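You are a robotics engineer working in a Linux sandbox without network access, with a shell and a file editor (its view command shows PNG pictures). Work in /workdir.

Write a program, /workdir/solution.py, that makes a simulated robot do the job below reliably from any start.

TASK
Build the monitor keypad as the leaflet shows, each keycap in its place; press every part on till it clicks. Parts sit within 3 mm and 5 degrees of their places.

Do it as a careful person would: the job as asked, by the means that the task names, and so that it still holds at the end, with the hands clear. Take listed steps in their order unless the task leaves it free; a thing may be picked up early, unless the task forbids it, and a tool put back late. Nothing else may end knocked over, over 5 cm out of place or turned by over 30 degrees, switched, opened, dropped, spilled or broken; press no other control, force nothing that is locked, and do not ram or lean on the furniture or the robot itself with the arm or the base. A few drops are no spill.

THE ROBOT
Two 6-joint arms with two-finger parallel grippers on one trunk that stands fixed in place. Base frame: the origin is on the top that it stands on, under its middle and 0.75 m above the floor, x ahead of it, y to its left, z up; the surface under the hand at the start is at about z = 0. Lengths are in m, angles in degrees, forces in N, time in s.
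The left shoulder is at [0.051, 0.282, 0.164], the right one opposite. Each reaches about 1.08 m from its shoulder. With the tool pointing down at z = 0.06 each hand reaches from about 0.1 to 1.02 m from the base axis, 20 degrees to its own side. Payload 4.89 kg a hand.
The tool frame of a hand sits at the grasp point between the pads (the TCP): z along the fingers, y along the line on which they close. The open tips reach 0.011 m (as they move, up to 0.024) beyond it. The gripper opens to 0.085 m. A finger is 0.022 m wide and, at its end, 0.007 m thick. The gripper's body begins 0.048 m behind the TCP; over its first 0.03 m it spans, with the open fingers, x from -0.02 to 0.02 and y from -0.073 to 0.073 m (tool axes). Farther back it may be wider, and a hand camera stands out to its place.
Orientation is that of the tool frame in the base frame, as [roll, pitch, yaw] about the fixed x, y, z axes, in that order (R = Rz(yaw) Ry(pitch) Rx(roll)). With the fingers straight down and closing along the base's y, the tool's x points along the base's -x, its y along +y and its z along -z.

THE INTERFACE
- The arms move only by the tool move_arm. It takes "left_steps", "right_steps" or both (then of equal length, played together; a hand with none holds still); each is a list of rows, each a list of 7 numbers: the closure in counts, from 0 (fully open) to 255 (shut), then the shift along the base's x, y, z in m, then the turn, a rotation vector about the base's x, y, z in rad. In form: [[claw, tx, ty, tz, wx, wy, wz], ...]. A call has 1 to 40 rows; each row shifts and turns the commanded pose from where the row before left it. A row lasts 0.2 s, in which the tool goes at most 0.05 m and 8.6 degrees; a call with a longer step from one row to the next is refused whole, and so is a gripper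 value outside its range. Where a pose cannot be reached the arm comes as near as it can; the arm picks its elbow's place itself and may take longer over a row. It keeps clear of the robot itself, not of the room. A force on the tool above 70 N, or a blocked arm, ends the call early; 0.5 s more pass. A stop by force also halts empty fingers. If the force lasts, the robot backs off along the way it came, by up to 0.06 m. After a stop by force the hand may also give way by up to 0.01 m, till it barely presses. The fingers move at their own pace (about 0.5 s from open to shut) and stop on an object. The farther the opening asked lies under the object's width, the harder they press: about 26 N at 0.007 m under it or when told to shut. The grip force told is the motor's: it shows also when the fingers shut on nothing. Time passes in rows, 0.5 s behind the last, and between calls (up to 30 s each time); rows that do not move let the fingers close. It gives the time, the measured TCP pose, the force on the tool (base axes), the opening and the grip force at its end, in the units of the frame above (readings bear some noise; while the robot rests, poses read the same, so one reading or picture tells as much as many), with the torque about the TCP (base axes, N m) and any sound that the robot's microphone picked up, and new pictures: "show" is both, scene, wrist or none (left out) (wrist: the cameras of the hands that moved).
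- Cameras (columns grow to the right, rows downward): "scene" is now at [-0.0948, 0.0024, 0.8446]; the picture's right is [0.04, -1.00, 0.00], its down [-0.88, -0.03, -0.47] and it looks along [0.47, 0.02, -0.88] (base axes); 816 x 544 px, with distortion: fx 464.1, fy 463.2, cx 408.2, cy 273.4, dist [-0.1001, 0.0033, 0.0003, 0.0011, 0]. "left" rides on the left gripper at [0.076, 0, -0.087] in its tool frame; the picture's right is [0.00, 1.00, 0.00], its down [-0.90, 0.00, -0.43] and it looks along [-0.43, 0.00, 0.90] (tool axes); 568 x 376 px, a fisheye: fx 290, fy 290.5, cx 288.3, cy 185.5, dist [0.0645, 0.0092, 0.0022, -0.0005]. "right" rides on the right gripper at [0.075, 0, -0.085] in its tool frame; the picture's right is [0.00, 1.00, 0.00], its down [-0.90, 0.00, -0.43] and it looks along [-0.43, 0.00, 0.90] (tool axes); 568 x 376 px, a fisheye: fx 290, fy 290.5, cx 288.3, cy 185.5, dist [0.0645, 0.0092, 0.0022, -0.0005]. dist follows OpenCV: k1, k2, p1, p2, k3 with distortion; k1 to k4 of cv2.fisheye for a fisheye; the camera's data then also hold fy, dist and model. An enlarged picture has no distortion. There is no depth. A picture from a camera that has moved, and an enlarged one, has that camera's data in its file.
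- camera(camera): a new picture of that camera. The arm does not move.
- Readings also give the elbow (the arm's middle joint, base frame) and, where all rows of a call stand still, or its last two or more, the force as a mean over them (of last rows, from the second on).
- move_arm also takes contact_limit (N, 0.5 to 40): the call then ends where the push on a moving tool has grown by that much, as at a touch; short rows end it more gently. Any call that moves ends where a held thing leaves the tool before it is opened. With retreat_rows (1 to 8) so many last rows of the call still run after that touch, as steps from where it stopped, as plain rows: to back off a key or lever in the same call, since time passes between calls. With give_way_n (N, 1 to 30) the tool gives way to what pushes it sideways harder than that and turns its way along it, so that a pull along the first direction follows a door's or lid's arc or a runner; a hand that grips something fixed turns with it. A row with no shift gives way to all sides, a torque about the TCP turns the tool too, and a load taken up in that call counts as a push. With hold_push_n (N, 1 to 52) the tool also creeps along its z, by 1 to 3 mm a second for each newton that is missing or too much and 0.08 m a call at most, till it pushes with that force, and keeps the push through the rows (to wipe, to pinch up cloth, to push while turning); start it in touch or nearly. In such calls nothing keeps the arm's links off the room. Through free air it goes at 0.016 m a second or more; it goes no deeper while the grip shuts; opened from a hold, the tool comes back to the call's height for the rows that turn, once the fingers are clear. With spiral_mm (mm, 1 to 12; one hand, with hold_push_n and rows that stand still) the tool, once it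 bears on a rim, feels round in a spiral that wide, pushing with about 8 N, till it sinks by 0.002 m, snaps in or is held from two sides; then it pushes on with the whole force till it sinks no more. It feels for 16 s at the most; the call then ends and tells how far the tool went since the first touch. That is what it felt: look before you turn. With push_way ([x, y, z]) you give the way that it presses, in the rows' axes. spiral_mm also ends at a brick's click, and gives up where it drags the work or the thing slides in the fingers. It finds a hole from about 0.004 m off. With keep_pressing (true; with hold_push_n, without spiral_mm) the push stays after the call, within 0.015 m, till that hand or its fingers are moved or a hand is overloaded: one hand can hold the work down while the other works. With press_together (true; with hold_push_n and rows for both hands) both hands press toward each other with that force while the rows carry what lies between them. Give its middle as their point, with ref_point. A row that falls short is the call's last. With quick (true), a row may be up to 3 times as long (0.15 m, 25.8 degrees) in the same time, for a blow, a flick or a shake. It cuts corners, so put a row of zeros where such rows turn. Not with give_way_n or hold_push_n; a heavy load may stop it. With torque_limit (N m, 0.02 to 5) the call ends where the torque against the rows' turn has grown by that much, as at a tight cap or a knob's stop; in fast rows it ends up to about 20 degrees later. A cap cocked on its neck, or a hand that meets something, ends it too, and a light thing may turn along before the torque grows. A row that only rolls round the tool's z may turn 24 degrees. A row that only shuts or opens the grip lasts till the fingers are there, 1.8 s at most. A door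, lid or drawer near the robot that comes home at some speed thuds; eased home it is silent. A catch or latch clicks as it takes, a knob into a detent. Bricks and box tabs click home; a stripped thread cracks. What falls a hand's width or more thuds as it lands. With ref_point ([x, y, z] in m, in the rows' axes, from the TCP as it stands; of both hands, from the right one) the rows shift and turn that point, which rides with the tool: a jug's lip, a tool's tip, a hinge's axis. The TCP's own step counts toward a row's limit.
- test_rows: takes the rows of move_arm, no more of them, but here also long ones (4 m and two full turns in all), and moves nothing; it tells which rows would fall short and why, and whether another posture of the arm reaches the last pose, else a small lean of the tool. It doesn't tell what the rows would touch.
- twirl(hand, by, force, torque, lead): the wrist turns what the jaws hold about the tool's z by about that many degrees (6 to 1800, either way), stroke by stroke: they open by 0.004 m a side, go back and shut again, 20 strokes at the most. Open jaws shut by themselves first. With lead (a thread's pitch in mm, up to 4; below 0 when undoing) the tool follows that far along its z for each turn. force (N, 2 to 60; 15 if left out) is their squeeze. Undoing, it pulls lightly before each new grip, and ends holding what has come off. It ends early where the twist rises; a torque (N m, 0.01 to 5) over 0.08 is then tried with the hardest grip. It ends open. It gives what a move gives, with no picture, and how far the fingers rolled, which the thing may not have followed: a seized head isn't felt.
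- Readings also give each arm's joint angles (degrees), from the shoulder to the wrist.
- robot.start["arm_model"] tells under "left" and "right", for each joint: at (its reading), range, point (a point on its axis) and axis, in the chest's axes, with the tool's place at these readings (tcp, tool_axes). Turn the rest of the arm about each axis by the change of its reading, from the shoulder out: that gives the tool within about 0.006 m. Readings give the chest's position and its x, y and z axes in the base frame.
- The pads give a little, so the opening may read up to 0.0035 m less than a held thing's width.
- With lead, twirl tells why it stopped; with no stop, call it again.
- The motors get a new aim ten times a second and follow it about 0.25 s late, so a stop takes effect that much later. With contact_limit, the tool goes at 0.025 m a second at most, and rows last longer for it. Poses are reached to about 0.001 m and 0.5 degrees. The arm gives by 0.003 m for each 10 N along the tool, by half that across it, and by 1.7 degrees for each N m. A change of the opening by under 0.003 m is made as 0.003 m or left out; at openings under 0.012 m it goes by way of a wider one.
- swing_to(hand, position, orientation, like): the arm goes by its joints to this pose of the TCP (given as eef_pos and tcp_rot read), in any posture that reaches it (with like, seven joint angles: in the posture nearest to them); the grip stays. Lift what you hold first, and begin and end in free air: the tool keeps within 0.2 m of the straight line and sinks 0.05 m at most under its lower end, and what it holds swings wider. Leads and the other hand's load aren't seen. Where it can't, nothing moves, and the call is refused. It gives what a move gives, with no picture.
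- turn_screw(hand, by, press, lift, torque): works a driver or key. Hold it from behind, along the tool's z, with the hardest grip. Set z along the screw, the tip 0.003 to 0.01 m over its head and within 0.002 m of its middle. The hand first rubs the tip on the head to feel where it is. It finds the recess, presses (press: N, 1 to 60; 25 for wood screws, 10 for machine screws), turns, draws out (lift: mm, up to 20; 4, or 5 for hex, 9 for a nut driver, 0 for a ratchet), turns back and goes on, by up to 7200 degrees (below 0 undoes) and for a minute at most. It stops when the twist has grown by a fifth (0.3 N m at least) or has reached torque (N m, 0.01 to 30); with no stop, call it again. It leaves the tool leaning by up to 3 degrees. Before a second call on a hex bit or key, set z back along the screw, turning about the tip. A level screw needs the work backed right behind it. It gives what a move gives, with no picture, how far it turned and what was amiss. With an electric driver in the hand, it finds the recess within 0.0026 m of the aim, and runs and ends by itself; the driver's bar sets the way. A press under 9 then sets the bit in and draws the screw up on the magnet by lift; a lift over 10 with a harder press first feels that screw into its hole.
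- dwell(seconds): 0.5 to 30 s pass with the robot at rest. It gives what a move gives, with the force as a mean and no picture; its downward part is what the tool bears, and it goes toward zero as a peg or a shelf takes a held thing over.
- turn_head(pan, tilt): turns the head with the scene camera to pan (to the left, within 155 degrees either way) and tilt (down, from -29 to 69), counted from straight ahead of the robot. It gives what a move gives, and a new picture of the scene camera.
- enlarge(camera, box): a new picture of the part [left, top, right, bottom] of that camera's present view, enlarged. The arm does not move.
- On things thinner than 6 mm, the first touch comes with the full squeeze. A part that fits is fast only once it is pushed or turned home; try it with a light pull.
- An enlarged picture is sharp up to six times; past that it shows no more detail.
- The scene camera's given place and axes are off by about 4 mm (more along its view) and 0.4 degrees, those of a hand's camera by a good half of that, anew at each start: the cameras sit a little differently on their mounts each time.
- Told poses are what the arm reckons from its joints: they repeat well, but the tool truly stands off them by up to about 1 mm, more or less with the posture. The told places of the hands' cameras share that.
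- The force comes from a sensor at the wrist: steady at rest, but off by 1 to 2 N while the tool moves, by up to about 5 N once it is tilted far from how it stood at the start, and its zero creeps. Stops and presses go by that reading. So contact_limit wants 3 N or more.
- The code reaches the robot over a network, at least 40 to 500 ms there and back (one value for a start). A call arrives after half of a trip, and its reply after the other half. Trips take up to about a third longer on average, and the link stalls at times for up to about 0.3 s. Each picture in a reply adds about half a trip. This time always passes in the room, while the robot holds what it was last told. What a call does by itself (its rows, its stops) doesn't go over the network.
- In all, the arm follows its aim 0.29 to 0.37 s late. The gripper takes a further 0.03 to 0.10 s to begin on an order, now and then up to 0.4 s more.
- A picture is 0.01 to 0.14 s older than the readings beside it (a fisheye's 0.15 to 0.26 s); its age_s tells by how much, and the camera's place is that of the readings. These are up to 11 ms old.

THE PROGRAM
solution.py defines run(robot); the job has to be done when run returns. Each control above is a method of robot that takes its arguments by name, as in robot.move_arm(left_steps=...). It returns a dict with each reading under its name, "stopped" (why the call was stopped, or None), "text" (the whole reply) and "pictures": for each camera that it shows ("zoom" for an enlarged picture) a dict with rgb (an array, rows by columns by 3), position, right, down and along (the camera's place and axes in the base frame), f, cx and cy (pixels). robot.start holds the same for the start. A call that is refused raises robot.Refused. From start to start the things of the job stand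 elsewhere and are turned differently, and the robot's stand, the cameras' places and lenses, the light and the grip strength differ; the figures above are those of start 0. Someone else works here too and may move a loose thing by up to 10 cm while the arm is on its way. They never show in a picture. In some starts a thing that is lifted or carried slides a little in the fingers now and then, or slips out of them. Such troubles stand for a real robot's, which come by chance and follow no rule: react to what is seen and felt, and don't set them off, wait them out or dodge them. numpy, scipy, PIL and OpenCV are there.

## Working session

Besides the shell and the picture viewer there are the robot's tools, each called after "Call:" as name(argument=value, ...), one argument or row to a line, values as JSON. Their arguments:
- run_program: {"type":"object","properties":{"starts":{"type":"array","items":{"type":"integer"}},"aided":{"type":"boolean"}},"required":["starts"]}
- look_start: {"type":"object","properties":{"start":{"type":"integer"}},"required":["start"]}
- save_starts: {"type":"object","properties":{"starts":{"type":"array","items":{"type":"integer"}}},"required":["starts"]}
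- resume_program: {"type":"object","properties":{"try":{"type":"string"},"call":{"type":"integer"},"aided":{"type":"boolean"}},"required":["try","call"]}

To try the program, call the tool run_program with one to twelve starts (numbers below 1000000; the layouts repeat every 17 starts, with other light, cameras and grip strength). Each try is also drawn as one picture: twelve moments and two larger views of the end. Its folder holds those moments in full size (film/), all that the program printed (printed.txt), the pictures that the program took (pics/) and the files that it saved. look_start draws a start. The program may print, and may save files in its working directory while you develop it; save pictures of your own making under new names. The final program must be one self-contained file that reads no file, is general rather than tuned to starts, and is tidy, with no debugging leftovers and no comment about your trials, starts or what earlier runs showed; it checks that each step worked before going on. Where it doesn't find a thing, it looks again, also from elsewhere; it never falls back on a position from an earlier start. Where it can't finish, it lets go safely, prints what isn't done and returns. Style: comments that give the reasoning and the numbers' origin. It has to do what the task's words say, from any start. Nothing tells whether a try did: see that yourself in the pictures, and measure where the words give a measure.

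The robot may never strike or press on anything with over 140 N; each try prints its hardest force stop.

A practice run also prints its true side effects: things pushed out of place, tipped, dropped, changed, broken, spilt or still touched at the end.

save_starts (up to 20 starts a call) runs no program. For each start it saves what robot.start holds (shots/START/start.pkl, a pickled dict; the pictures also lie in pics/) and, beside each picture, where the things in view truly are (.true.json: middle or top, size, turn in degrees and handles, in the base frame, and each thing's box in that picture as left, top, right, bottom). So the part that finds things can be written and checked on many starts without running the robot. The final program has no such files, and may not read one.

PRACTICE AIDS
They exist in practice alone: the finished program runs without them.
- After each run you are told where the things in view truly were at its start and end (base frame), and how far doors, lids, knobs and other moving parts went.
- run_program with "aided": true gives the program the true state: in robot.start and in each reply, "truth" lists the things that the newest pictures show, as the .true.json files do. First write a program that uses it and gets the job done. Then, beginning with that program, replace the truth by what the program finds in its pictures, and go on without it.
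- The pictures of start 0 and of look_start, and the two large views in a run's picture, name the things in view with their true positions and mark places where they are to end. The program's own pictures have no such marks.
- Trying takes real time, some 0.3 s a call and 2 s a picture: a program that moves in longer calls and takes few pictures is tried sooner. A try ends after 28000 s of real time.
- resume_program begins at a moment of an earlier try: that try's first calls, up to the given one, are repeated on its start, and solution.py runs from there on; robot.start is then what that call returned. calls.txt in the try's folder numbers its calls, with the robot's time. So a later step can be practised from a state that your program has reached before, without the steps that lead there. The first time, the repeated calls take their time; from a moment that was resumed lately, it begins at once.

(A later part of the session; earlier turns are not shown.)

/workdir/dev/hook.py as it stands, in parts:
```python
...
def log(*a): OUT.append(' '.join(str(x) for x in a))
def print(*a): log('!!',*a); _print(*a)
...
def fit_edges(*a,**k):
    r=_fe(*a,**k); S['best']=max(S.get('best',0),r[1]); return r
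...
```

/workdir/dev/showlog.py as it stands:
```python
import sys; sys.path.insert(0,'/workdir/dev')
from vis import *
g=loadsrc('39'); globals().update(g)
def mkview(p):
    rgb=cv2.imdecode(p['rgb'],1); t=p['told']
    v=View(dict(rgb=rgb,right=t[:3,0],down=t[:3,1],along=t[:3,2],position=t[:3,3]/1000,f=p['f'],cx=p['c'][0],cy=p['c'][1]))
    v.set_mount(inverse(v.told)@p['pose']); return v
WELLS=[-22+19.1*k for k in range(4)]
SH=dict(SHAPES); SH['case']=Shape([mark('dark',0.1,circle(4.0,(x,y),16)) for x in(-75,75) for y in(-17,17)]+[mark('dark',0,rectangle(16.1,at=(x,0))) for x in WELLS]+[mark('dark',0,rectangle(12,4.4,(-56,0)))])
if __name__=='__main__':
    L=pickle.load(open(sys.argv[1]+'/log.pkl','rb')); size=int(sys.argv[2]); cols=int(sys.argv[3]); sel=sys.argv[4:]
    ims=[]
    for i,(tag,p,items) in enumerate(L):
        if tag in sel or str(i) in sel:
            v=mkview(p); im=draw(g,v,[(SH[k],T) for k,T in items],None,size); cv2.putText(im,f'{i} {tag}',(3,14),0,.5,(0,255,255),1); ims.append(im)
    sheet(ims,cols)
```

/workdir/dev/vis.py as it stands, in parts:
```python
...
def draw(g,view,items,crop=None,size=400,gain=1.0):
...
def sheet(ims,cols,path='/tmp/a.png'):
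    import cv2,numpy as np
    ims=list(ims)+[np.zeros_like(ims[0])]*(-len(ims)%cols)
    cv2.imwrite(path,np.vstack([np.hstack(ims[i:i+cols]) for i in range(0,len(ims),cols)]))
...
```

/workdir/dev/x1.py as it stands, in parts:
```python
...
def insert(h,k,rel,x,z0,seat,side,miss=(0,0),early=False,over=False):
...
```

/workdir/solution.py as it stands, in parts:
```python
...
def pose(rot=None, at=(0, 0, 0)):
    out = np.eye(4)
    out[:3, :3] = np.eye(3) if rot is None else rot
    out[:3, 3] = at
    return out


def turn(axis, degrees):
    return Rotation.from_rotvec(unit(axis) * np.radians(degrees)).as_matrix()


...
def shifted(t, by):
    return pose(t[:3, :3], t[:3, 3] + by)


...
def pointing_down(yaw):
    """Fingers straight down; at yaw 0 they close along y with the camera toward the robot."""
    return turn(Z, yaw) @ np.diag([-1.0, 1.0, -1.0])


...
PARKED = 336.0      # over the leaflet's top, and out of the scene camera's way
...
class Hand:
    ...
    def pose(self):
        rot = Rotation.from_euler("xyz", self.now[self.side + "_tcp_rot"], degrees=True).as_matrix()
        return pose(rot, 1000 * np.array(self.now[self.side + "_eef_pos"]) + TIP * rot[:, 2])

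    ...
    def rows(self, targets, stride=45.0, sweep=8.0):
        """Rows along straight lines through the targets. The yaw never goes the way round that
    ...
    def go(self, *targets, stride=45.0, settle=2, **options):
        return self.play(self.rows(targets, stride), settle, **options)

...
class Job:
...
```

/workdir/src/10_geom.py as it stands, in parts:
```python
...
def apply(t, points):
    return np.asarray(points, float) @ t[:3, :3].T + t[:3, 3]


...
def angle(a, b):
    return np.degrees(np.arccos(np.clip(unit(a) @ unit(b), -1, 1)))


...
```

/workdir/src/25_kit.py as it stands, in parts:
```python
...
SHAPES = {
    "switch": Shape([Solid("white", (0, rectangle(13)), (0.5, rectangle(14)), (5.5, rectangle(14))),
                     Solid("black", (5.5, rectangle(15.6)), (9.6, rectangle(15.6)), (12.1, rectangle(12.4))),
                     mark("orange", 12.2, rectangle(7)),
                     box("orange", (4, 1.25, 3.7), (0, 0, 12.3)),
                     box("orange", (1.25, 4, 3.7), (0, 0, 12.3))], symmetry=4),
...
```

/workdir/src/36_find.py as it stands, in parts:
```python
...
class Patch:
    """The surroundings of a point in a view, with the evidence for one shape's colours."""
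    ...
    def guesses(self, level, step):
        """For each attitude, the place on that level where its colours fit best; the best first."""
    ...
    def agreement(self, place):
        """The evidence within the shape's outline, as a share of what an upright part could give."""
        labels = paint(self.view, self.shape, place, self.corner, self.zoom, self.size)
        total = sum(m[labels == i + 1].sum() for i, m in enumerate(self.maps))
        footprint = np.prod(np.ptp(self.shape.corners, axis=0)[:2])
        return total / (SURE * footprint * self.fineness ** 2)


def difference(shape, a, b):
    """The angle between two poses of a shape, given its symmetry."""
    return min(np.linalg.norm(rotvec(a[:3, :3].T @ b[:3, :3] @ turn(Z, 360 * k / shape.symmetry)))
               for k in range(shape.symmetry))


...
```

```bash
cd /workdir; for s in 38 43; do echo "##### $s"; grep -v "push\|inspect\|in hand\|tap" runs/019_start$s/log.txt | cut -c1-260 | head -70; done
```

```text
##### 38
calib [-1.3  1.4 -3.5] [ 0.1 -0.1 -0.1] [378.   -4.9  24.7] -90.0 err 0.05
calib [ 0.   1.2 -0.9] [-0.   0.1  0.1] [378.1  -4.6  24.7] -89.8 err 0.12
survey t=84 ye(321,-205)0.37 bl(476,24)0.39 gr(411,-272)0.40 di(314,72)0.28 re(441,-126)0.36 sw(522,133)0.27 sw(518,-45)0.20 kn(339,-271)0.38 sw(313,23)0.28 sw(432,333)0.15 heaps 1
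== switch at key 1 picture 12
   left sees switch [307.2  22.3  14.7] tilt 0 fit 1.22 merit 0.33 off [-5.6 -0.4]
   took w 15.5 crowd 0.00 held [2.  0.  6.2] close fit 1.74 0.34 settle [ 0.1 -0.2 -0.3] tilt 0.5
== switch at key 2 picture 17
   left sees switch [516.9 132.2  14.7] tilt 0 fit 1.50 merit 0.23 off [-4.6 -1. ]
   took w 15.5 crowd 0.00 held [1.8 0.  6.2] close fit 1.54 0.25 settle [ 0.5  0.1 -1.1] tilt 0.3
== switch at key 3 picture 22
   left sees switch [512.4 -46.4  14.7] tilt 0 fit 1.67 merit 0.27 off [-5.4 -1.2]
   took w 15.5 crowd 0.20 held [-2.2  0.   6.9] close fit 1.71 0.31 settle [ 0.1 -0.2 -0.4] tilt 0.6
== switch at key 4 picture 27
!! switch at key 4: it is not where it was seen
== switch at key 4 picture 28
survey t=278 ye(321,-205)0.36 bl(476,24)0.39 gr(411,-272)0.40 di(314,72)0.28 re(441,-126)0.36 kn(339,-271)0.37 sw(432,333)0.15 heaps 1
!! switch at key 4: it is not where it was seen
== switch at key 4 picture 35
survey t=303 ye(321,-205)0.35 bl(476,24)0.39 gr(411,-272)0.39 di(314,77)0.27 re(441,-126)0.36 kn(339,-271)0.37 sw(432,333)0.15 heaps 1
!! switch at key 4: it is not where it was seen
== switch at key 4 picture 66
survey t=376 ye(321,-205)0.36 gr(411,-272)0.40 bl(476,24)0.39 di(314,77)0.27 re(441,-126)0.35 kn(339,-271)0.39 sw(432,333)0.15 heaps 1
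!! switch at key 4: it is not where it was seen
== switch at key 4 picture 97
survey t=448 ye(321,-205)0.35 bl(476,24)0.39 gr(411,-272)0.40 di(314,72)0.28 re(441,-126)0.36 kn(339,-271)0.37 sw(432,333)0.16 heaps 1
!! switch at key 4: it is not where it was seen
== switch at key 4 picture 128
survey t=520 ye(321,-205)0.37 bl(476,24)0.39 gr(411,-272)0.40 di(314,77)0.26 re(441,-126)0.38 kn(339,-271)0.37 sw(432,333)0.15 heaps 1
!! switch at key 4: it is not where it was seen
== switch at key 4 picture 159
survey t=594 ye(321,-205)0.36 bl(476,24)0.38 gr(411,-272)0.40 di(314,77)0.27 re(441,-126)0.36 kn(339,-271)0.38 sw(432,333)0.15 heaps 1
!! switch at key 4: it is not where it was seen
== switch at key 4 picture 190
survey t=666 ye(321,-205)0.36 bl(476,24)0.39 gr(411,-272)0.39 di(314,72)0.28 re(441,-126)0.37 kn(339,-271)0.38 sw(432,333)0.15 heaps 1
!! switch at key 4: it is not where it was seen
== display picture 221
survey t=740 ye(321,-205)0.36 bl(476,24)0.39 gr(411,-272)0.40 di(314,72)0.28 re(441,-126)0.36 kn(339,-271)0.38 sw(432,333)0.15 heaps 1
   left sees display [309.   74.2  13.9] tilt 0 fit 1.61 merit 0.26 off [-4.9  2.3]
   took w 16.3 crowd 0.00 held [ 0.7 -0.   7.4] close fit 1.61 0.29 settle [ 0.1 -0.2 -0.2] tilt 0.5
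== yellow keycap at key 1 picture 232
   right sees yellow [ 314.4 -206.    11.5] tilt 0 fit 1.64 merit 0.29 off [-6.8 -1.4]
   took w 18.1 crowd 0.00 held [ 1.8 -0.   0.8] close fit 1.46 0.16 settle [-0.3 -0.   0.4] tilt 0.9
== blue keycap at key 2 picture 237
   right sees blue [471.2  22.4  11.5] tilt 0 fit 1.30 merit 0.16 off [-5.  -1.1]
   took w 18.1 crowd 0.00 held [1.8 0.  0.9] close fit 1.27 0.15 settle [ 0.1  0.4 -0.8] tilt 0.9
== green keycap at key 3 picture 242
   right sees green [ 404.2 -273.7   11.5] tilt 0 fit 1.45 merit 0.25 off [-6.9 -1.6]
   took w 18.5 crowd 0.00 held [-2.1 -0.   1. ] close fit 1.48 0.26 settle [ 0.5 -0.3 -0.9] tilt 0.4
== knob picture 247
   right sees knob [ 332.7 -273.    14.3] tilt 0 fit 1.42 merit 0.29 off [-6.6 -1.7]
   took w 19.6 crowd 0.00 held [-0.2 -0.   2.5] close fit 1.35 0.16 settle [-0.3  0.   0.4] tilt 1.2
!! Not done: switch at key 4, red keycap at key 4
##### 43
calib [ 2.1 -1.6 -1.4] [-0.1 -0.2 -0.2] [278.1  45.5  25. ] -89.7 err 0.11
calib [-0.3  3.   4.8] [0.2 0.1 0.1] [278.4  44.1  25.3] -90.1 err 0.15
survey t=74 bl(417,-51)0.35 gr(322,-255)0.35 ye(227,-199)0.25 sw(412,305)0.18 sw(127,234)0.19 di(159,85)0.14 re(296,156)0.34 sw(383,2)0.24 sw(416,10)0.17 kn(279,-252)0.26 heaps 4
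== switch at key 1 picture 12
   left sees switch [379.9   0.   15.3] tilt 0 fit 1.53 merit 0.21 off [-3.2 -2. ]
   took w 15.6 crowd 0.00 held [ 2.  -0.   6.2] close fit 1.54 0.17 settle [ 0.2  0.  -0.4] tilt 0.3
== switch at key 2 picture 17
   left sees switch [412.5   8.2  15.3] tilt 0 fit 1.57 merit 0.20 off [-0.3 -0. ]
   took w 15.6 crowd 0.02 held [ 2.1 -0.   6.9] close fit 1.63 0.26 settle [ 0.2  0.1 -0.3] tilt 0.4
== switch at key 3 picture 22
!! switch at key 3: it lies out of reach
== switch at key 3 picture 22
   left sees switch [409.9 303.9  15.3] tilt 0 fit 1.48 merit 0.18 off [-1.9 -1.3]
   took w 15.6 crowd 0.00 held [-2.1  0.   6.6] close fit 1.64 0.24 settle [ 0.6 -0.3 -1.2] tilt 0.3
== switch at key 4 picture 27
!! switch at key 4: it lies out of reach
== switch at key 4 picture 27
survey t=237 bl(417,-51)0.35 gr(322,-256)0.35 ye(228,-199)0.24 sw(127,234)0.18 di(159,85)0.13 re(297,156)0.35 kn(279,-253)0.26 heaps 4
!! switch at key 4: it lies out of reach
== switch at key 4 picture 57
survey t=296 bl(418,-51)0.36 gr(322,-256)0.34 ye(228,-199)0.26 sw(127,234)0.19 di(159,85)0.14 re(297,156)0.34 kn(279,-253)0.25 heaps 4
!! switch at key 4: it lies out of reach
== switch at key 4 picture 87
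survey t=353 bl(417,-51)0.36 gr(322,-256)0.33 ye(228,-199)0.24 sw(127,234)0.20 re(297,156)0.35 di(159,85)0.14 kn(279,-253)0.25 heaps 4
!! switch at key 4: it is not where it was seen
== switch at key 4 picture 118
survey t=389 bl(417,-51)0.34 gr(322,-256)0.34 ye(228,-199)0.24 sw(127,234)0.20 di(159,85)0.14 re(297,156)0.35 kn(279,-253)0.25 heaps 4
!! switch at key 4: it lies out of reach
== switch at key 4 picture 148
survey t=469 bl(417,-51)0.36 gr(322,-256)0.34 ye(228,-199)0.25 sw(127,234)0.19 di(159,85)0.14 re(296,156)0.34 kn(279,-253)0.25 heaps 4
!! switch at key 4: it lies out of reach
== switch at key 4 picture 178
survey t=526 bl(418,-51)0.37 gr(322,-256)0.35 ye(228,-199)0.24 sw(127,234)0.19 re(297,156)0.37 di(159,85)0.14 kn(279,-253)0.26 heaps 4
!! switch at key 4: it lies out of reach
== switch at key 4 picture 208
survey t=584 bl(418,-51)0.37 gr(322,-256)0.34 ye(228,-199)0.24 di(159,85)0.14 re(297,156)0.34 sw(126,235)0.08 kn(279,-253)0.26 heaps 4
!! switch at key 4: it lies out of reach
== display picture 238
   right sees display [157.4  83.6  14.2] tilt 0 fit 1.52 merit 0.27 off [-2.4  0.6]
   took w 16.4 crowd 0.00 held [0.8 0.  6.4] close fit 1.44 0.19 settle [-0.4  0.8 -1.8] tilt 1.7
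== yellow keycap at key 1 picture 243
   right sees yellow [ 225.6 -200.9   11.8] tilt 0 fit 1.54 merit 0.24 off [-1.1 -0.1]
   took w 18.0 crowd 0.00 held [1.8 0.  0.5] close fit 1.39 0.10 settle [-0.4  0.   0.7] tilt 1.0
== blue keycap at key 2 picture 248
   right sees blue [413.7 -51.6  11.8] tilt 0 fit 1.33 merit 0.21 off [ 0.1 -0.4]
   took w 18.0 crowd 0.00 held [ 1.7 -0.   1. ] close fit 1.26 0.12 settle [-0.3  0.   0.3] tilt 0.9
== green keycap at key 3 picture 253
   right sees green [ 317.6 -255.9   11.8] tilt 0 fit 1.59 merit 0.31 off [-0.4 -0.2]
   took w 18.0 crowd 0.00 held [-1.8  0.   1. ] close fit 1.49 0.23 settle [-0.5 -0.1  0.7] tilt 0.7
== knob picture 258
   right sees knob [ 274.7 -252.9   14.6] tilt 0 fit 1.48 merit 0.29 off [-0.  -0.1]
   took w 19.6 crowd 0.00 held [0.4 0.  2.8] close fit 1.30 0.16 settle [ 0.4  0.1 -0.5] tilt 0.5
!! Not done: switch at key 4, red keycap at key 4
```

```bash
cd /workdir; for s in 40 42 45 47; do echo "##### $s"; cut -c1-240 runs/019_start$s/log.txt | grep -v "push\|in hand" ; done
```

```text
##### 40
calib [2.8 0.9 2.8] [0.1 0.1 0.2] [327.9  44.9  24.8] -89.9 err 0.07
calib [ 0.2  0.9 -1.1] [-0.2  0.1  0.1] [327.5  45.1  24.6] -90.2 err 0.15
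survey t=76 gr(339,-266)0.39 bl(430,134)0.34 di(227,91)0.30 ye(280,-151)0.24 sw(358,377)0.34 sw(436,218)0.24 re(371,-166)0.29 sw(406,47)0.24 sw(199,215)0.32 kn(293,-212)0.32 heaps 4
== switch at key 1 picture 12
   left sees switch [355.1 377.2   7.8] tilt 81 fit 1.08 merit 0.21 off [-2.5  0.3]
   shifting grip: yaw -57 lean -12 -> 45 cost 0.45 crowd 0.11 open 22
   took w 15.6 crowd 0.11 held [-6.9  0.1  1.5] close fit 1.49 0.23 settle [ 0.2 -0.3 -0.5] tilt 81.1
##### 42
calib [-1.3  0.4 -1.1] [-0.1 -0.1 -0. ] [278.   -5.1  24.9] -90.0 err 0.17
calib [-1.6  2.5  1.9] [ 0.  -0.4 -0.2] [278.3  -4.9  25. ] -90.3 err 0.06
survey t=74 bl(247,-163)0.44 ye(230,-285)0.40 re(427,-212)0.29 sw(432,118)0.24 sw(391,191)0.25 sw(312,263)0.15 di(224,32)0.14 kn(278,-305)0.30 gr(330,-333)0.14 sw(164,153)0.18 heaps 4
== switch at key 1 picture 12
   left sees switch [387.4 189.3  15. ] tilt 0 fit 1.54 merit 0.27 off [-3.7 -1.6]
   took w 15.7 crowd 0.00 held [2.  0.  6.7] close fit 1.70 0.33 settle [-0. -0.  0.] tilt 0.3
   inspect [0.3 0.1 1. ] [-0.2 -1.9  0.2] fit 1.75 merit 0.36
== switch at key 2 picture 17
   left sees switch [427.5 116.1  15. ] tilt 0 fit 1.75 merit 0.34 off [ 1.  -0.3]
   took w 15.7 crowd 0.06 held [ 2.5 -0.   7. ] close fit 1.31 0.12 settle [-0.1  0.   0.1] tilt 0.5
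   inspect [0.1 0.1 0.5] [ 0.1 -1.1 -0.8] fit 1.76 merit 0.38
== switch at key 3 picture 22
   left sees switch [161.3 152.2  15. ] tilt 0 fit 0.79 merit 0.12 off [-2.7 -1.1]
   took w 15.7 crowd 0.00 held [-2.   0.   7.1] close fit 1.15 0.28 settle [ 0.1 -0.  -0.1] tilt 0.2
   inspect [-0.2 -0.1 -0.1] [ 0.8  0.5 -0.2] fit 1.68 merit 0.31
== switch at key 4 picture 27
   left sees switch [308.5 261.3  15. ] tilt 0 fit 1.71 merit 0.33 off [-3.2 -1.9]
   took w 15.7 crowd 0.06 held [-1.9  0.   7. ] close fit 1.68 0.31 settle [-0.5  0.1  0.9] tilt 0.8
   inspect [-0.3  0.  -0.4] [ 0.4  0.7 -0.3] fit 1.76 merit 0.35
== display picture 32
   left sees display [218.7  32.6  14.2] tilt 0 fit 1.64 merit 0.26 off [-4.9  1.1]
!! display: it has moved
== display picture 34
survey t=295 bl(247,-163)0.43 ye(230,-285)0.40 di(202,118)0.28 re(427,-212)0.29 kn(278,-305)0.30 gr(332,-334)0.14 heaps 4
   left sees display [199.2 116.6  13.4] tilt 37 fit 1.71 merit 0.30 off [-3.1 -1.4]
   shifting grip: yaw -133 lean -12 -> 25 cost 0.00 crowd 0.00 open 42
   took w 36.1 crowd 0.00 held [-4.2 -0.1  4.6] close fit 1.48 0.20 settle [0.3 0.3 0.6] tilt 38.2
##### 45
calib [-1.6  0.  -1.4] [ 0. -0.  0.] [328.3 -55.1  25.4] -90.1 err 0.12
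calib [-2.   1.1 -0.9] [-0.1 -0.4 -0. ] [327.7 -55.2  25. ] -89.9 err 0.11
survey t=74 bl(373,81)0.45 gr(435,-278)0.40 ye(254,-298)0.22 re(309,68)0.37 sw(450,-25)0.18 sw(426,11)0.22 kn(306,-332)0.37 sw(298,275)0.17 ye(603,380)0.27 di(241,-38)0.19 sw(264,80)0.30 sw(661,185)0.06 heaps 5
== switch at key 1 picture 12
   left sees switch [259.1  79.8  15. ] tilt 0 fit 1.44 merit 0.29 off [-4.4 -0.6]
   took w 15.7 crowd 0.00 held [ 2.  -0.   6.5] close fit 1.71 0.33 settle [ 0.1 -0.4 -0.7] tilt 0.2
   inspect [-0.1  0.3  0.5] [-0.4 -1.1 -0.1] fit 1.79 merit 0.38
== switch at key 2 picture 17
   left sees switch [421.2  10.8  15. ] tilt 0 fit 1.64 merit 0.28 off [-4.7 -0.5]
   took w 15.7 crowd 0.00 held [ 2.  -0.   5.7] close fit 1.76 0.32 settle [ 0.1 -0.3 -0.6] tilt 0.5
   inspect [0.1 0.1 1.6] [ 0.8 -0.   0.2] fit 1.79 merit 0.42
== switch at key 3 picture 22
   left sees switch [445.3 -25.5  15. ] tilt 0 fit 1.55 merit 0.22 off [ 0.4 -0.6]
!! switch at key 3: it has moved
== switch at key 3 picture 24
survey t=187 bl(373,81)0.46 gr(435,-278)0.39 ye(254,-298)0.22 re(309,68)0.36 kn(306,-332)0.36 sw(298,275)0.17 di(241,-38)0.20 sw(414,16)0.17 sw(661,185)0.05 heaps 5
   left sees switch [409.1  15.8  15. ] tilt 0 fit 1.52 merit 0.22 off [-4.8 -0.4]
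   took w 15.7 crowd 0.00 held [-2.2  0.   6.5] close fit 1.63 0.26 settle [ 0.3 -0.4 -0.8] tilt 0.5
   inspect [ 0.1 -0.4  0.4] [-0.4 -1.5  0. ] fit 1.73 merit 0.38
== switch at key 4 picture 35
   left sees switch [294.7 275.3   8. ] tilt 0 fit 1.71 merit 0.28 off [-3.7  0.4]
   took w 15.7 crowd 0.09 held [-2.3  0.   7.5] close fit 1.68 0.28 settle [-0.1  0.1  0.3] tilt 0.7
   inspect [ 0.2 -0.2 -0.3] [ 0.5 -3.3  0.4] fit 1.73 merit 0.38
== display picture 40
   left sees display [234.1 -39.6  14.2] tilt 0 fit 1.86 merit 0.40 off [-7.  -1.9]
   took w 16.4 crowd 0.00 held [ 0.  -0.   6.6] close fit 1.60 0.28 settle [ 0.5  0.2 -2.2] tilt 0.4
   inspect [-0.  -0.1  1.8] [-0.2 -0.7 -0.1] fit 1.89 merit 0.47
== yellow keycap at key 1 picture 45
   left sees yellow [ 250.4 -297.6   12. ] tilt 179 fit 1.50 merit 0.19 off [-3.9  0.4]
   shifting grip: yaw -135 lean -25 -> 45 cost 2.66 crowd 0.00 open 24
   took w 16.4 crowd 0.00 held [-0.5  0.5 -2.5] close fit 1.19 0.15 settle [0.4 0.5 0.5] tilt 179.0
##### 47
calib [ 0.5 -1.6 -6.7] [-0.1 -0.2  0.5] [378.2  -5.5  25.4] -90.5 err 0.10
calib [ 0.8 -0.1  2.1] [-0.1 -0.  -0. ] [378.1  -5.5  25.3] -90.4 err 0.09
survey t=74 bl(444,-93)0.42 di(299,-26)0.38 gr(433,-267)0.39 ye(329,-317)0.19 re(384,-224)0.37 sw(361,251)0.26 sw(424,189)0.19 sw(499,-16)0.23 sw(264,130)0.29 kn(302,-273)0.33 kn(213,-181)0.05 heaps 1
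== switch at key 1 picture 12
   left sees switch [259.4 131.3  15.3] tilt 0 fit 1.04 merit 0.24 off [-4.6  1. ]
   took w 15.5 crowd 0.00 held [1.5 0.  6.1] close fit 1.69 0.27 settle [ 0.3  0.  -0.7] tilt 0.2
   inspect [-0.1  0.5  0.4] [-0.7  0.1 -0.1] fit 1.70 merit 0.36
== switch at key 2 picture 17
   left sees switch [357.7 251.8  15.3] tilt 0 fit 1.53 merit 0.21 off [-3.5  0.9]
   took w 15.5 crowd 0.00 held [ 2.2 -0.   6.1] close fit 1.11 0.16 settle [-0.1  0.1 -0.4] tilt 0.6
   STOP stopped in row 4 (left hand): the held thing left the tool; the commanded pose is now the measured one [357.5 239.   60.8] [-0.3  0.7  0. ] w 0.0
!! switch at key 2: stopped on the way: stopped in row 4 (left hand): the held thing left the tool; the commanded pose is now the measured one
== switch at key 2 picture 19
survey t=158 bl(444,-93)0.42 di(299,-26)0.38 gr(433,-267)0.40 ye(329,-317)0.19 re(384,-224)0.36 sw(360,251)0.26 sw(424,189)0.20 sw(499,-16)0.23 kn(302,-273)0.33 kn(213,-182)0.07 heaps 1
   left sees switch [356.5 252.1  15.3] tilt 0 fit 1.51 merit 0.19 off [-3.6  1. ]
   took w 15.5 crowd 0.00 held [2.2 0.  6.1] close fit 1.38 0.29 settle [-0.1  0.1 -0.2] tilt 0.5
   inspect [0.  0.4 0.7] [-0.   1.5 -0.1] fit 1.63 merit 0.40
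== switch at key 3 picture 30
   left sees switch [419.  189.4  16.5] tilt 9 fit 1.53 merit 0.24 off [1.  0.1]
   shifting grip: yaw -20 lean 0 -> 0 cost 0.04 crowd 0.17 open 22
   took w 15.5 crowd 0.17 held [-5.  -0.8  3.6] close fit 1.66 0.26 settle [ 0.1 -0.  -0.2] tilt 9.7
```

```bash
cd /workdir; python3 dev/showlog.py runs/019_start45 500 2 45 46 && cp /tmp/a.png /tmp/b.png; python3 dev/showlog.py runs/019_start38 500 2 27 34 65 96; cat dev/vis.py; cat runs/019_start45/calls.txt | tail -22 | cut -c1-200
```

```text
import glob,pickle,json
def loadsrc(upto='99'):
    g={}
    for f in sorted(glob.glob('/workdir/src/*.py')):
        if f.split('/')[-1][:2]<=upto: exec(compile(open(f).read(),f,'exec'),g)
    return g
def draw(g,view,items,crop=None,size=400,gain=1.0):
    import cv2,numpy as np
    if crop is None: c=view.size/2; half=view.size[0]/2
    else: c=view.project(crop[0]); half=crop[1]*view.scale(crop[0])
    k=size/2/half; M=np.array([[k,0,size/2-k*c[0]],[0,k,size/2-k*c[1]]])
    im=cv2.warpAffine(view.rgb,M,(size,size),flags=cv2.INTER_CUBIC)
    im=np.clip(255*(np.clip(im*gain,0,255)/200)**0.75,0,255).astype(np.uint8)[...,::-1].copy()
    for shape,place in items:
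        p,_=shape.visible_edges(g['apply'](g['inverse'](place),view.eye))
        for u in (view.project(g['apply'](place,p))-c)*k+size/2: cv2.circle(im,(int(u[0]*16),int(u[1]*16)),14,(0,255,255),-1,cv2.LINE_AA,4)
    return im
def sheet(ims,cols,path='/tmp/a.png'):
    import cv2,numpy as np
    ims=list(ims)+[np.zeros_like(ims[0])]*(-len(ims)%cols)
    cv2.imwrite(path,np.vstack([np.hstack(ims[i:i+cols]) for i in range(0,len(ims),cols)]))
def loadpic(path):
    import cv2,numpy as np
    j=json.load(open(path[:-4]+'.json')); j['rgb']=cv2.imread(path)[...,::-1]; return j
def unpack(p):
    import cv2
    p=dict(p); p['rgb']=cv2.imdecode(p['rgb'],1); return p
232 349.9 s move_arm
233 350.0 s enlarge
234 354.4 s move_arm
235 354.5 s test_rows
236 354.6 s test_rows
237 354.7 s test_rows
238 354.8 s test_rows
239 354.9 s test_rows
240 357.4 s move_arm
241 357.5 s test_rows
242 363.2 s move_arm
243 363.3 s enlarge
244 364.2 s test_rows
245 368.6 s move_arm
246 368.7 s enlarge
247 371.3 s move_arm
248 372.6 s move_arm
249 373.9 s move_arm
250 375.2 s move_arm
251 376.4 s move_arm
252 377.5 s move_arm
253 383.2 s move_arm
```

View /tmp/b.png

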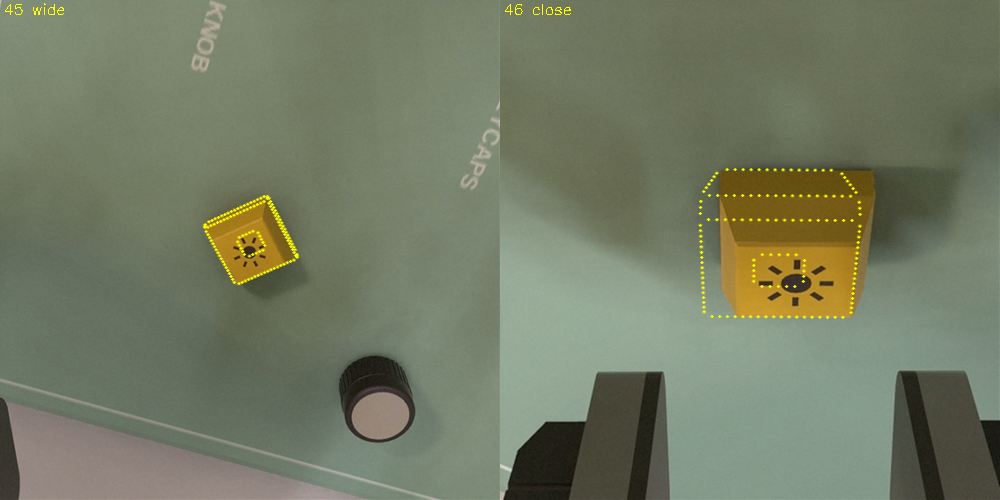

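View /tmp/a.png

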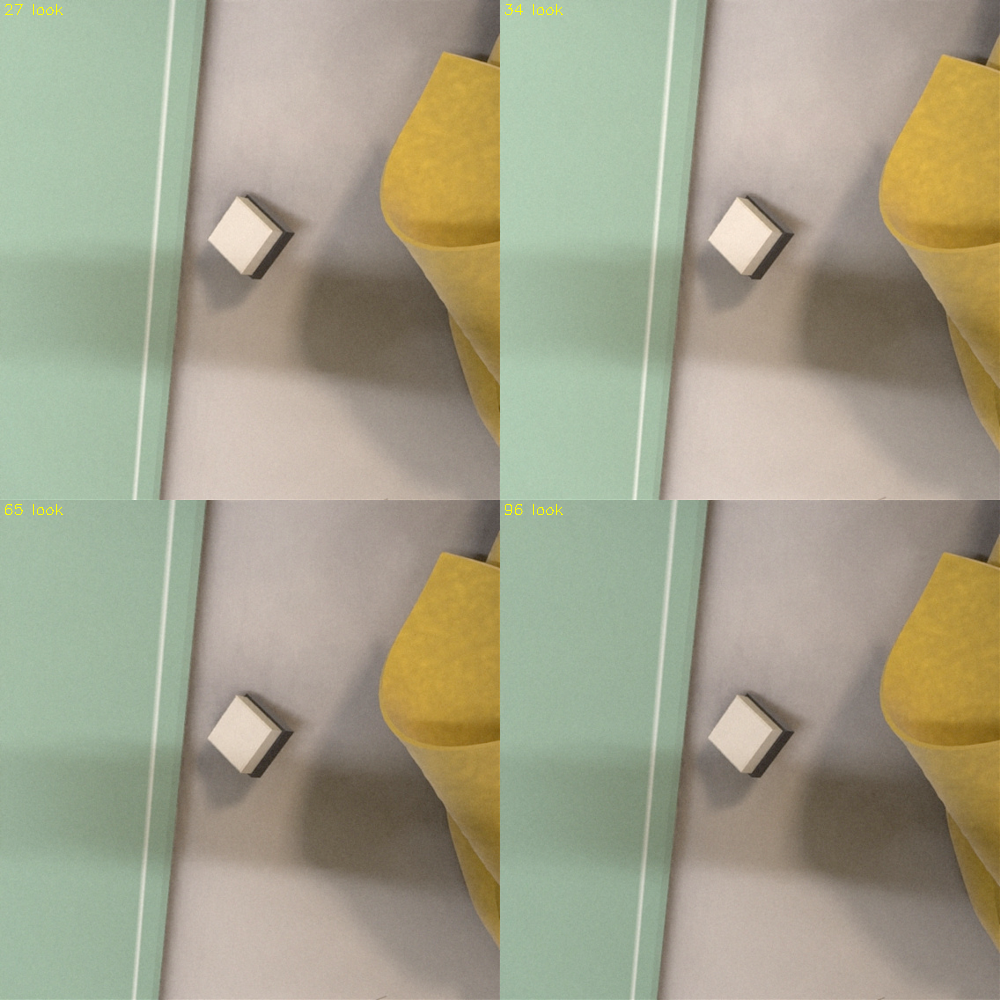

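```bash
cd /workdir; cat > dev/t1.py <<'EOF'
import sys; sys.path.insert(0,'/workdir/dev')
from showlog import *
np.set_printoptions(precision=1,suppress=True,linewidth=200)
def dbg(run,i,kind,near,level):
    L=pickle.load(open(run+'/log.pkl','rb')); p=L[i][1]; v=mkview(p); v.board=p['board']
    shape=SHAPES[kind]; near=np.array(near,float)
    patch=Patch(v,shape,near,12,2.0); tried=[]; ims=[]
    for n,gs in enumerate(patch.guesses(level,12)):
        if any(difference(shape,gs,o)<22 for o in tried): continue
        tried.append(gs)
        pl,e=fit_edges([v],shape,gs,(2.0,1.5,1.0,0.7,0.5,0.5),prior=(gs,[6]*3+[15]*3))
        print(n,'guess tilt %.0f agr %.2f -> tilt %.0f agr %.2f edges %.2f'%(angle(gs[:3,2],Z),patch.agreement(gs),angle(pl[:3,2],Z),patch.agreement(pl),e),apply(pl,shape.middle))
        ims.append(draw(g,v,[(shape,pl)],(near,20),200))
        if len(tried)==15: break
    return ims
sheet(dbg('runs/019_start45',45,'yellow',(251,-300,12),7)+dbg('runs/019_start38',27,'switch',(428,334,7),0),5)
EOF
python3 dev/t1.py
```

```text
0 guess tilt 180 agr 0.97 -> tilt 179 agr 0.98 edges 0.51 [ 250.4 -297.8   11.6]
1 guess tilt 0 agr 0.97 -> tilt 0 agr 1.00 edges 0.49 [ 250.6 -300.1   11.9]
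2 guess tilt 138 agr 0.94 -> tilt 136 agr 0.94 edges 0.34 [ 251.1 -298.5   14.8]
5 guess tilt 138 agr 0.91 -> tilt 138 agr 0.93 edges 0.36 [ 249.9 -296.5   15.5]
6 guess tilt 25 agr 0.90 -> tilt 25 agr 0.95 edges 0.30 [ 250.1 -298.8   15. ]
7 guess tilt 25 agr 0.90 -> tilt 25 agr 0.89 edges 0.37 [ 249.1 -297.5   16.9]
9 guess tilt 110 agr 0.90 -> tilt 111 agr 0.96 edges 0.39 [ 249.9 -297.6   16.9]
10 guess tilt 25 agr 0.89 -> tilt 21 agr 0.92 edges 0.37 [ 250.4 -299.5   13.4]
11 guess tilt 25 agr 0.89 -> tilt 24 agr 0.89 edges 0.20 [ 251.2 -298.    14.9]
12 guess tilt 138 agr 0.89 -> tilt 137 agr 0.91 edges 0.33 [ 249.2 -297.5   14.8]
17 guess tilt 55 agr 0.85 -> tilt 55 agr 0.87 edges 0.27 [ 248.7 -296.9   17.6]
20 guess tilt 138 agr 0.85 -> tilt 136 agr 0.85 edges 0.34 [ 249.3 -296.8   14.1]
27 guess tilt 138 agr 0.81 -> tilt 144 agr 0.89 edges 0.19 [ 249.  -298.3   14.4]
28 guess tilt 110 agr 0.81 -> tilt 112 agr 0.84 edges 0.16 [ 249.8 -297.7   15.2]
29 guess tilt 110 agr 0.81 -> tilt 107 agr 0.85 edges 0.31 [ 250.8 -297.7   14.5]
0 guess tilt 180 agr 0.54 -> tilt 175 agr 0.53 edges 0.14 [439.4 344.6   7.9]
2 guess tilt 180 agr 0.50 -> tilt 177 agr 0.50 edges 0.12 [439.1 345.8   7.6]
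3 guess tilt 138 agr 0.50 -> tilt 137 agr 0.51 edges 0.10 [439.2 347.9   7.3]
5 guess tilt 138 agr 0.50 -> tilt 136 agr 0.49 edges 0.14 [438.6 348.    7.5]
9 guess tilt 138 agr 0.50 -> tilt 138 agr 0.50 edges 0.12 [439.1 348.3   7.3]
13 guess tilt 180 agr 0.43 -> tilt 178 agr 0.44 edges 0.13 [439.2 346.4   7.5]
14 guess tilt 138 agr 0.46 -> tilt 135 agr 0.42 edges 0.14 [438.8 347.6   6.6]
15 guess tilt 138 agr 0.45 -> tilt 140 agr 0.44 edges 0.12 [439.2 348.    6.9]
19 guess tilt 138 agr 0.41 -> tilt 136 agr 0.41 edges 0.13 [439.9 344.3   7.2]
23 guess tilt 138 agr 0.35 -> tilt 139 agr 0.36 edges 0.17 [440.1 344.6   7.7]
24 guess tilt 138 agr 0.39 -> tilt 138 agr 0.39 edges 0.10 [439.6 347.9   7.5]
25 guess tilt 110 agr 0.42 -> tilt 106 agr 0.46 edges 0.17 [440.1 348.3   7.7]
27 guess tilt 138 agr 0.38 -> tilt 140 agr 0.38 edges 0.10 [439.3 344.8   7.7]
30 guess tilt 110 agr 0.39 -> tilt 112 agr 0.40 edges 0.11 [438.9 347.8   8.1]
31 guess tilt 138 agr 0.31 -> tilt 135 agr 0.28 edges 0.15 [438.8 342.2   7.1]
```

View /tmp/a.png

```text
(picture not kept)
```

```bash
cd /workdir; cat > dev/x3.py <<'EOF'

def run(robot):
    job=Job(robot)
    for hand in job.hands:
        hand.go(shifted(hand.pose, (PARKED - hand.pose[2, 3]) * Z), hand.parking)
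    def test(hand,*t):
        return hand.robot.test_rows(**{hand.side + "_steps": hand.rows(t, 150, 30)[:40]})['text']
    L,R=job.hands
    for a in robot.start['arm_model']['left']['joints'] if 'joints' in robot.start['arm_model']['left'] else [robot.start['arm_model']['left']]: print(a)
    for bearing in (-35,0):
      d=turn(Z,bearing)@X
      for z in (12,40,85,140):
        out=[]
        for lean in (0,-15,-30,-45):
            lo,hi=40,320
            rot=pointing_down(bearing)@turn(Y,lean)
            for _ in range(5):
                m=(lo+hi)/2
                t=test(L,pose(rot,np.r_[(L.shoulder+340*d)[:2],z+60]),pose(rot,np.r_[(L.shoulder+m*d)[:2],z]))
                if 'every row is in reach' in t: hi=m
                else: lo=m; why=t
            out.append(hi)
        print('bearing',bearing,'z',z,out,rot[:,2].round(2),why[:200])
    for z in (12,85):
      for yaw in (0,45,90,135,180):
        for lean in (0,30):
          rot=pointing_down(yaw)@turn(Y,lean)
          print('R',z,yaw,lean,test(R,pose(rot,(300,100,100)),pose(rot,(124,234,100)),pose(rot,(124,234,z)))[:150])
EOF
cat src/*.py dev/x3.py > solution.py
```

```text
(no output)
```

Call:
run_program(
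  starts=[9],
  aided=true,
)

```text
start 9: the program ran to its end; ended at 85 s after 182 calls; force stops 0; side effects: none; picture: runs/020_start9/film.png
truly, at the start (base frame, m): black key switch middle [0.409, 0.304, 0.015], turned 161.0 degrees; black key switch middle [0.379, 0.001, 0.015], turned 2.0 degrees; black key switch middle [0.124, 0.234, 0.015], turned -126.0 degrees; black key switch middle [0.412, 0.009, 0.015], turned 119.0 degrees; yellow keycap middle [0.225, -0.201, 0.012], turned -83.0 degrees; blue keycap middle [0.413, -0.052, 0.012], turned 91.0 degrees; green keycap middle [0.317, -0.256, 0.012], turned 111.0 degrees; red keycap middle [0.293, 0.155, 0.012], turned -157.0 degrees; blue display module middle [0.157, 0.083, 0.015], turned 112.0 degrees; black volume knob middle [0.274, -0.253, 0.015], turned -96.0 degrees; leaflet middle [0.546, 0.045, 0.133], turned -90.0 degrees; bezel clips carton middle [0.588, 0.395, 0.021], turned -96.0 degrees; feet carton middle [0.588, -0.385, 0.025], turned -83.0 degrees; hinges carton middle [0.578, 0.515, 0.026], turned -93.0 degrees; ribbons carton middle [0.568, -0.505, 0.025], turned -88.0 degrees; yellow cloth middle [0.304, 0.472, 0.022], its own corners [[0.194, 0.441, 0.001], [0.318, 0.435, 0.001], [0.348, 0.552, 0.001], [0.275, 0.418, 0.022]], 18% lying open
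truly, at the end (base frame, m): black key switch middle [0.409, 0.304, 0.015], turned 161.0 degrees; black key switch middle [0.379, 0.001, 0.015], turned 2.0 degrees; black key switch middle [0.124, 0.234, 0.015], turned -126.0 degrees; black key switch middle [0.412, 0.009, 0.015], turned 119.0 degrees; yellow keycap middle [0.225, -0.201, 0.012], turned -83.0 degrees; blue keycap middle [0.413, -0.052, 0.012], turned 91.0 degrees; green keycap middle [0.317, -0.256, 0.012], turned 111.0 degrees; red keycap middle [0.293, 0.155, 0.012], turned -157.0 degrees; blue display module middle [0.157, 0.083, 0.015], turned 112.0 degrees; black volume knob middle [0.274, -0.253, 0.015], turned -96.0 degrees; feet carton middle [0.588, -0.385, 0.025], turned -83.0 degrees; bezel clips carton middle [0.588, 0.395, 0.021], turned -96.0 degrees; ribbons carton middle [0.568, -0.505, 0.025], turned -88.0 degrees; yellow cloth middle [0.304, 0.472, 0.022], its own corners [[0.194, 0.441, 0.001], [0.318, 0.435, 0.001], [0.348, 0.552, 0.001], [0.275, 0.418, 0.022]], 18% lying open; hinges carton middle [0.578, 0.515, 0.026], turned -93.0 degrees; leaflet middle [0.546, 0.045, 0.133], turned -90.0 degrees
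short by 0.071 m and 0.0 degrees; no clear posture reaches the last po
R 12 90 30 right hand would fall short: row 5, 6, 7 (row 5: the arm would meet the other arm; short by 0.003 m and 0.0 degrees; no clear posture reaches the last
R 12 135 0 right hand would fall short: row 7, 8 (row 7: the arm would meet the other arm; short by 0.071 m and 0.0 degrees; no clear posture reaches the last po
R 12 135 30 right hand would fall short: row 6, 7, 8 (row 6: the arm would meet the other arm; short by 0.028 m and 0.0 degrees; no clear posture reaches the last
R 12 180 0 right hand would fall short: row 8, 9 (row 8: the arm would meet the other arm; short by 0.074 m and 0.0 degrees; no clear posture reaches the last po
R 12 180 30 right hand would fall short: row 8, 9, 10 (row 8: the arm would meet the other arm; short by 0.003 m and 0.0 degrees; no clear posture reaches the las
R 85 0 0 right hand would fall short: row 6, 7 (row 6: the arm would meet the other arm; short by 0.08 m and 0.0 degrees; no clear posture reaches the last pos
R 85 0 30 right hand would fall short: row 6, 7 (row 6: the arm would meet the other arm; short by 0.046 m and 0.0 degrees; no clear posture reaches the last po
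R 85 45 0 right hand would fall short: row 6, 7 (row 6: the arm would meet the other arm; short by 0.097 m and 0.0 degrees; no clear posture reaches the last po
R 85 45 30 right hand would fall short: row 6, 7 (row 6: the arm would meet the other arm; short by 0.094 m and 0.0 degrees; no clear posture reaches the last po
R 85 90 0 right hand would fall short: row 6, 7 (row 6: the arm would meet the other arm; short by 0.071 m and 0.0 degrees; no clear posture reaches the last po
R 85 90 30 right hand would fall short: row 5, 6, 7 (row 5: the arm would meet the other arm; short by 0.003 m and 0.0 degrees; no clear posture reaches the last
R 85 135 0 right hand would fall short: row 7, 8 (row 7: the arm would meet the other arm; short by 0.071 m and 0.0 degrees; no clear posture reaches the last po
R 85 135 30 right hand would fall short: row 6, 7, 8 (row 6: the arm would meet the other arm; short by 0.028 m and 0.0 degrees; no clear posture reaches the last
R 85 180 0 right hand would fall short: row 8, 9 (row 8: the arm would meet the other arm; short by 0.074 m and 0.0 degrees; no clear posture reaches the last po
R 85 180 30 right hand would fall short: row 8, 9, 10 (row 8: the arm would meet the other arm; short by 0.003 m and 0.0 degrees; no clear posture reaches the las
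```

```bash
cd /workdir; head -14 runs/020_start9/printed.txt | cut -c1-900; python3 - <<'EOF'
import cv2
a=cv2.imread('/workdir/shots/9/pics/000_scene.png') if __import__('os').path.exists('/workdir/shots/9/pics/000_scene.png') else None
import glob; print(glob.glob('/workdir/shots/9/*'),glob.glob('/workdir/shots/9/pics/*')[:8], glob.glob('/workdir/runs/020_start9/film/*'))
EOF
```

```text
{'at': [-7.87, -2.62, 0.0, 95.78, 93.19, 90.04, -7.98], 'range': [[-170.0, 170.0], [-95.0, 112.0], [0.0, 0.0], [2.0, 164.0], [-66.0, 273.0], [-170.0, 170.0], [-175.0, 175.0]], 'point': [[0.06, 0.42, 0.0], [0.0789, 0.2833, 0.0], [0.0789, 0.2833, 0.0], [0.0417, 0.4104, 0.4246], [0.4294, 0.464, 0.403], [0.4468, 0.3382, 0.403], [0.5459, 0.352, 0.303]], 'axis': [[0.0, 0.0, -1.0], [-0.1369, 0.9906, 0.0], [0.0, 0.0, 0.0], [-0.1369, 0.9906, 0.0], [0.1369, -0.9906, 0.0], [0.9906, 0.1369, 0.0004], [-0.0003, -0.0007, 1.0]], 'slides': [False, False, False, False, False, False, False], 'tcp': [0.546, 0.3521, 0.161], 'tool_axes': [[-1.0, 0.0018, -0.0003], [0.0018, 1.0, 0.0007], [0.0003, 0.0007, -1.0]]}
bearing -35 z 12 [136.25, 232.5, 311.25, 320] [ 0.58 -0.41 -0.71] left hand would fall short: row 3, 4 (row 3: the arm would meet the robot's body; short by 0.035 m and 5.0 degrees; no clear posture reaches the last pose from here; it does with the tool turned by [-
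bearing -35 z 40 [127.5, 215.0, 302.5, 320] [ 0.58 -0.41 -0.71] left hand would fall short: row 4 (row 4: the arm would meet the robot's body; short by 0.061 m and 0.0 degrees; no clear posture reaches the last pose from here; it does with the tool turned by [-9.0
bearing -35 z 85 [110.0, 153.75, 267.5, 320] [ 0.58 -0.41 -0.71] left hand would fall short: row 4 (row 4: the arm would meet the robot's body; short by 0.04 m and 0.0 degrees; no clear posture reaches the last pose from here; it does with the tool turned by [-9.0,
bearing -35 z 140 [48.75, 127.5, 180.0, 320] [ 0.58 -0.41 -0.71] left hand would fall short: row 4 (row 4: the arm would meet the robot's body; short by 0.004 m and 0.0 degrees; no clear posture reaches the last pose from here; it does with the tool turned by [0.0,
bearing 0 z 12 [206.25, 302.5, 320, 320] [ 0.71  0.   -0.71] left hand would fall short: row 2, 3 (row 2: the arm would meet the robot's body; short by 0.06 m and 10.0 degrees; no clear posture reaches the last pose from here; it does with the tool turned by [-
bearing 0 z 40 [188.75, 276.25, 320, 320] [ 0.71  0.   -0.71] left hand would fall short: row 2, 3 (row 2: the arm would meet the robot's body; short by 0.043 m and 7.0 degrees; no clear posture reaches the last pose from here; it does with the tool turned by [-
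bearing 0 z 85 [171.25, 215.0, 320, 320] [ 0.71  0.   -0.71] left hand would fall short: row 2, 3 (row 2: the arm would meet the robot's body; short by 0.019 m and 4.0 degrees; no clear posture reaches the last pose from here; it does with the tool turned by [-
bearing 0 z 140 [101.25, 180.0, 232.5, 320] [ 0.71  0.   -0.71] left hand would fall short: row 3 (row 3: the arm would meet the robot's body; short by 0.05 m and 0.0 degrees; no clear posture reaches the last pose from here; it does with the tool turned by [0.0, 
R 12 0 0 right hand would fall short: row 6, 7 (row 6: the arm would meet the other arm; short by 0.08 m and 0.0 degrees; no clear posture reaches the last pos
R 12 0 30 right hand would fall short: row 6, 7 (row 6: the arm would meet the other arm; short by 0.046 m and 0.0 degrees; no clear posture reaches the last po
R 12 45 0 right hand would fall short: row 6, 7 (row 6: the arm would meet the other arm; short by 0.097 m and 0.0 degrees; no clear posture reaches the last po
R 12 45 30 right hand would fall short: row 6, 7 (row 6: the arm would meet the other arm; short by 0.094 m and 0.0 degrees; no clear posture reaches the last po
R 12 90 0 right hand would fall short: row 6, 7 (row 6: the arm would meet the other arm; short by 0.071 m and 0.0 degrees; no clear posture reaches the last po
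['/workdir/shots/9/start.pkl', '/workdir/shots/9/pics'] ['/workdir/shots/9/pics/000_scene.png', '/workdir/shots/9/pics/000_left.json', '/workdir/shots/9/pics/000_left.png', '/workdir/shots/9/pics/000_scene.json', '/workdir/shots/9/pics/000_scene.true.json', '/workdir/shots/9/pics/000_right.true.json', '/workdir/shots/9/pics/000_right.png', '/workdir/shots/9/pics/000_left.true.json'] ['/workdir/runs/020_start9/film/02_16s.png', '/workdir/runs/020_start9/film/10_79s.png', '/workdir/runs/020_start9/film/03_26s.png', '/workdir/runs/020_start9/film/00_0s.png', '/workdir/runs/020_start9/film/09_74s.png', '/workdir/runs/020_start9/film/07_58s.png', '/workdir/runs/020_start9/film/11_85s.png', '/workdir/runs/020_start9/film/05_42s.png', '/workdir/runs/020_start9/film/01_10s.png', '/workdir/runs/020_start9/film/04_32s.png', '/workdir/runs/020_start9/film/06_47s.png', '/workdir/runs/020_start9/film/08_63s.png']
```

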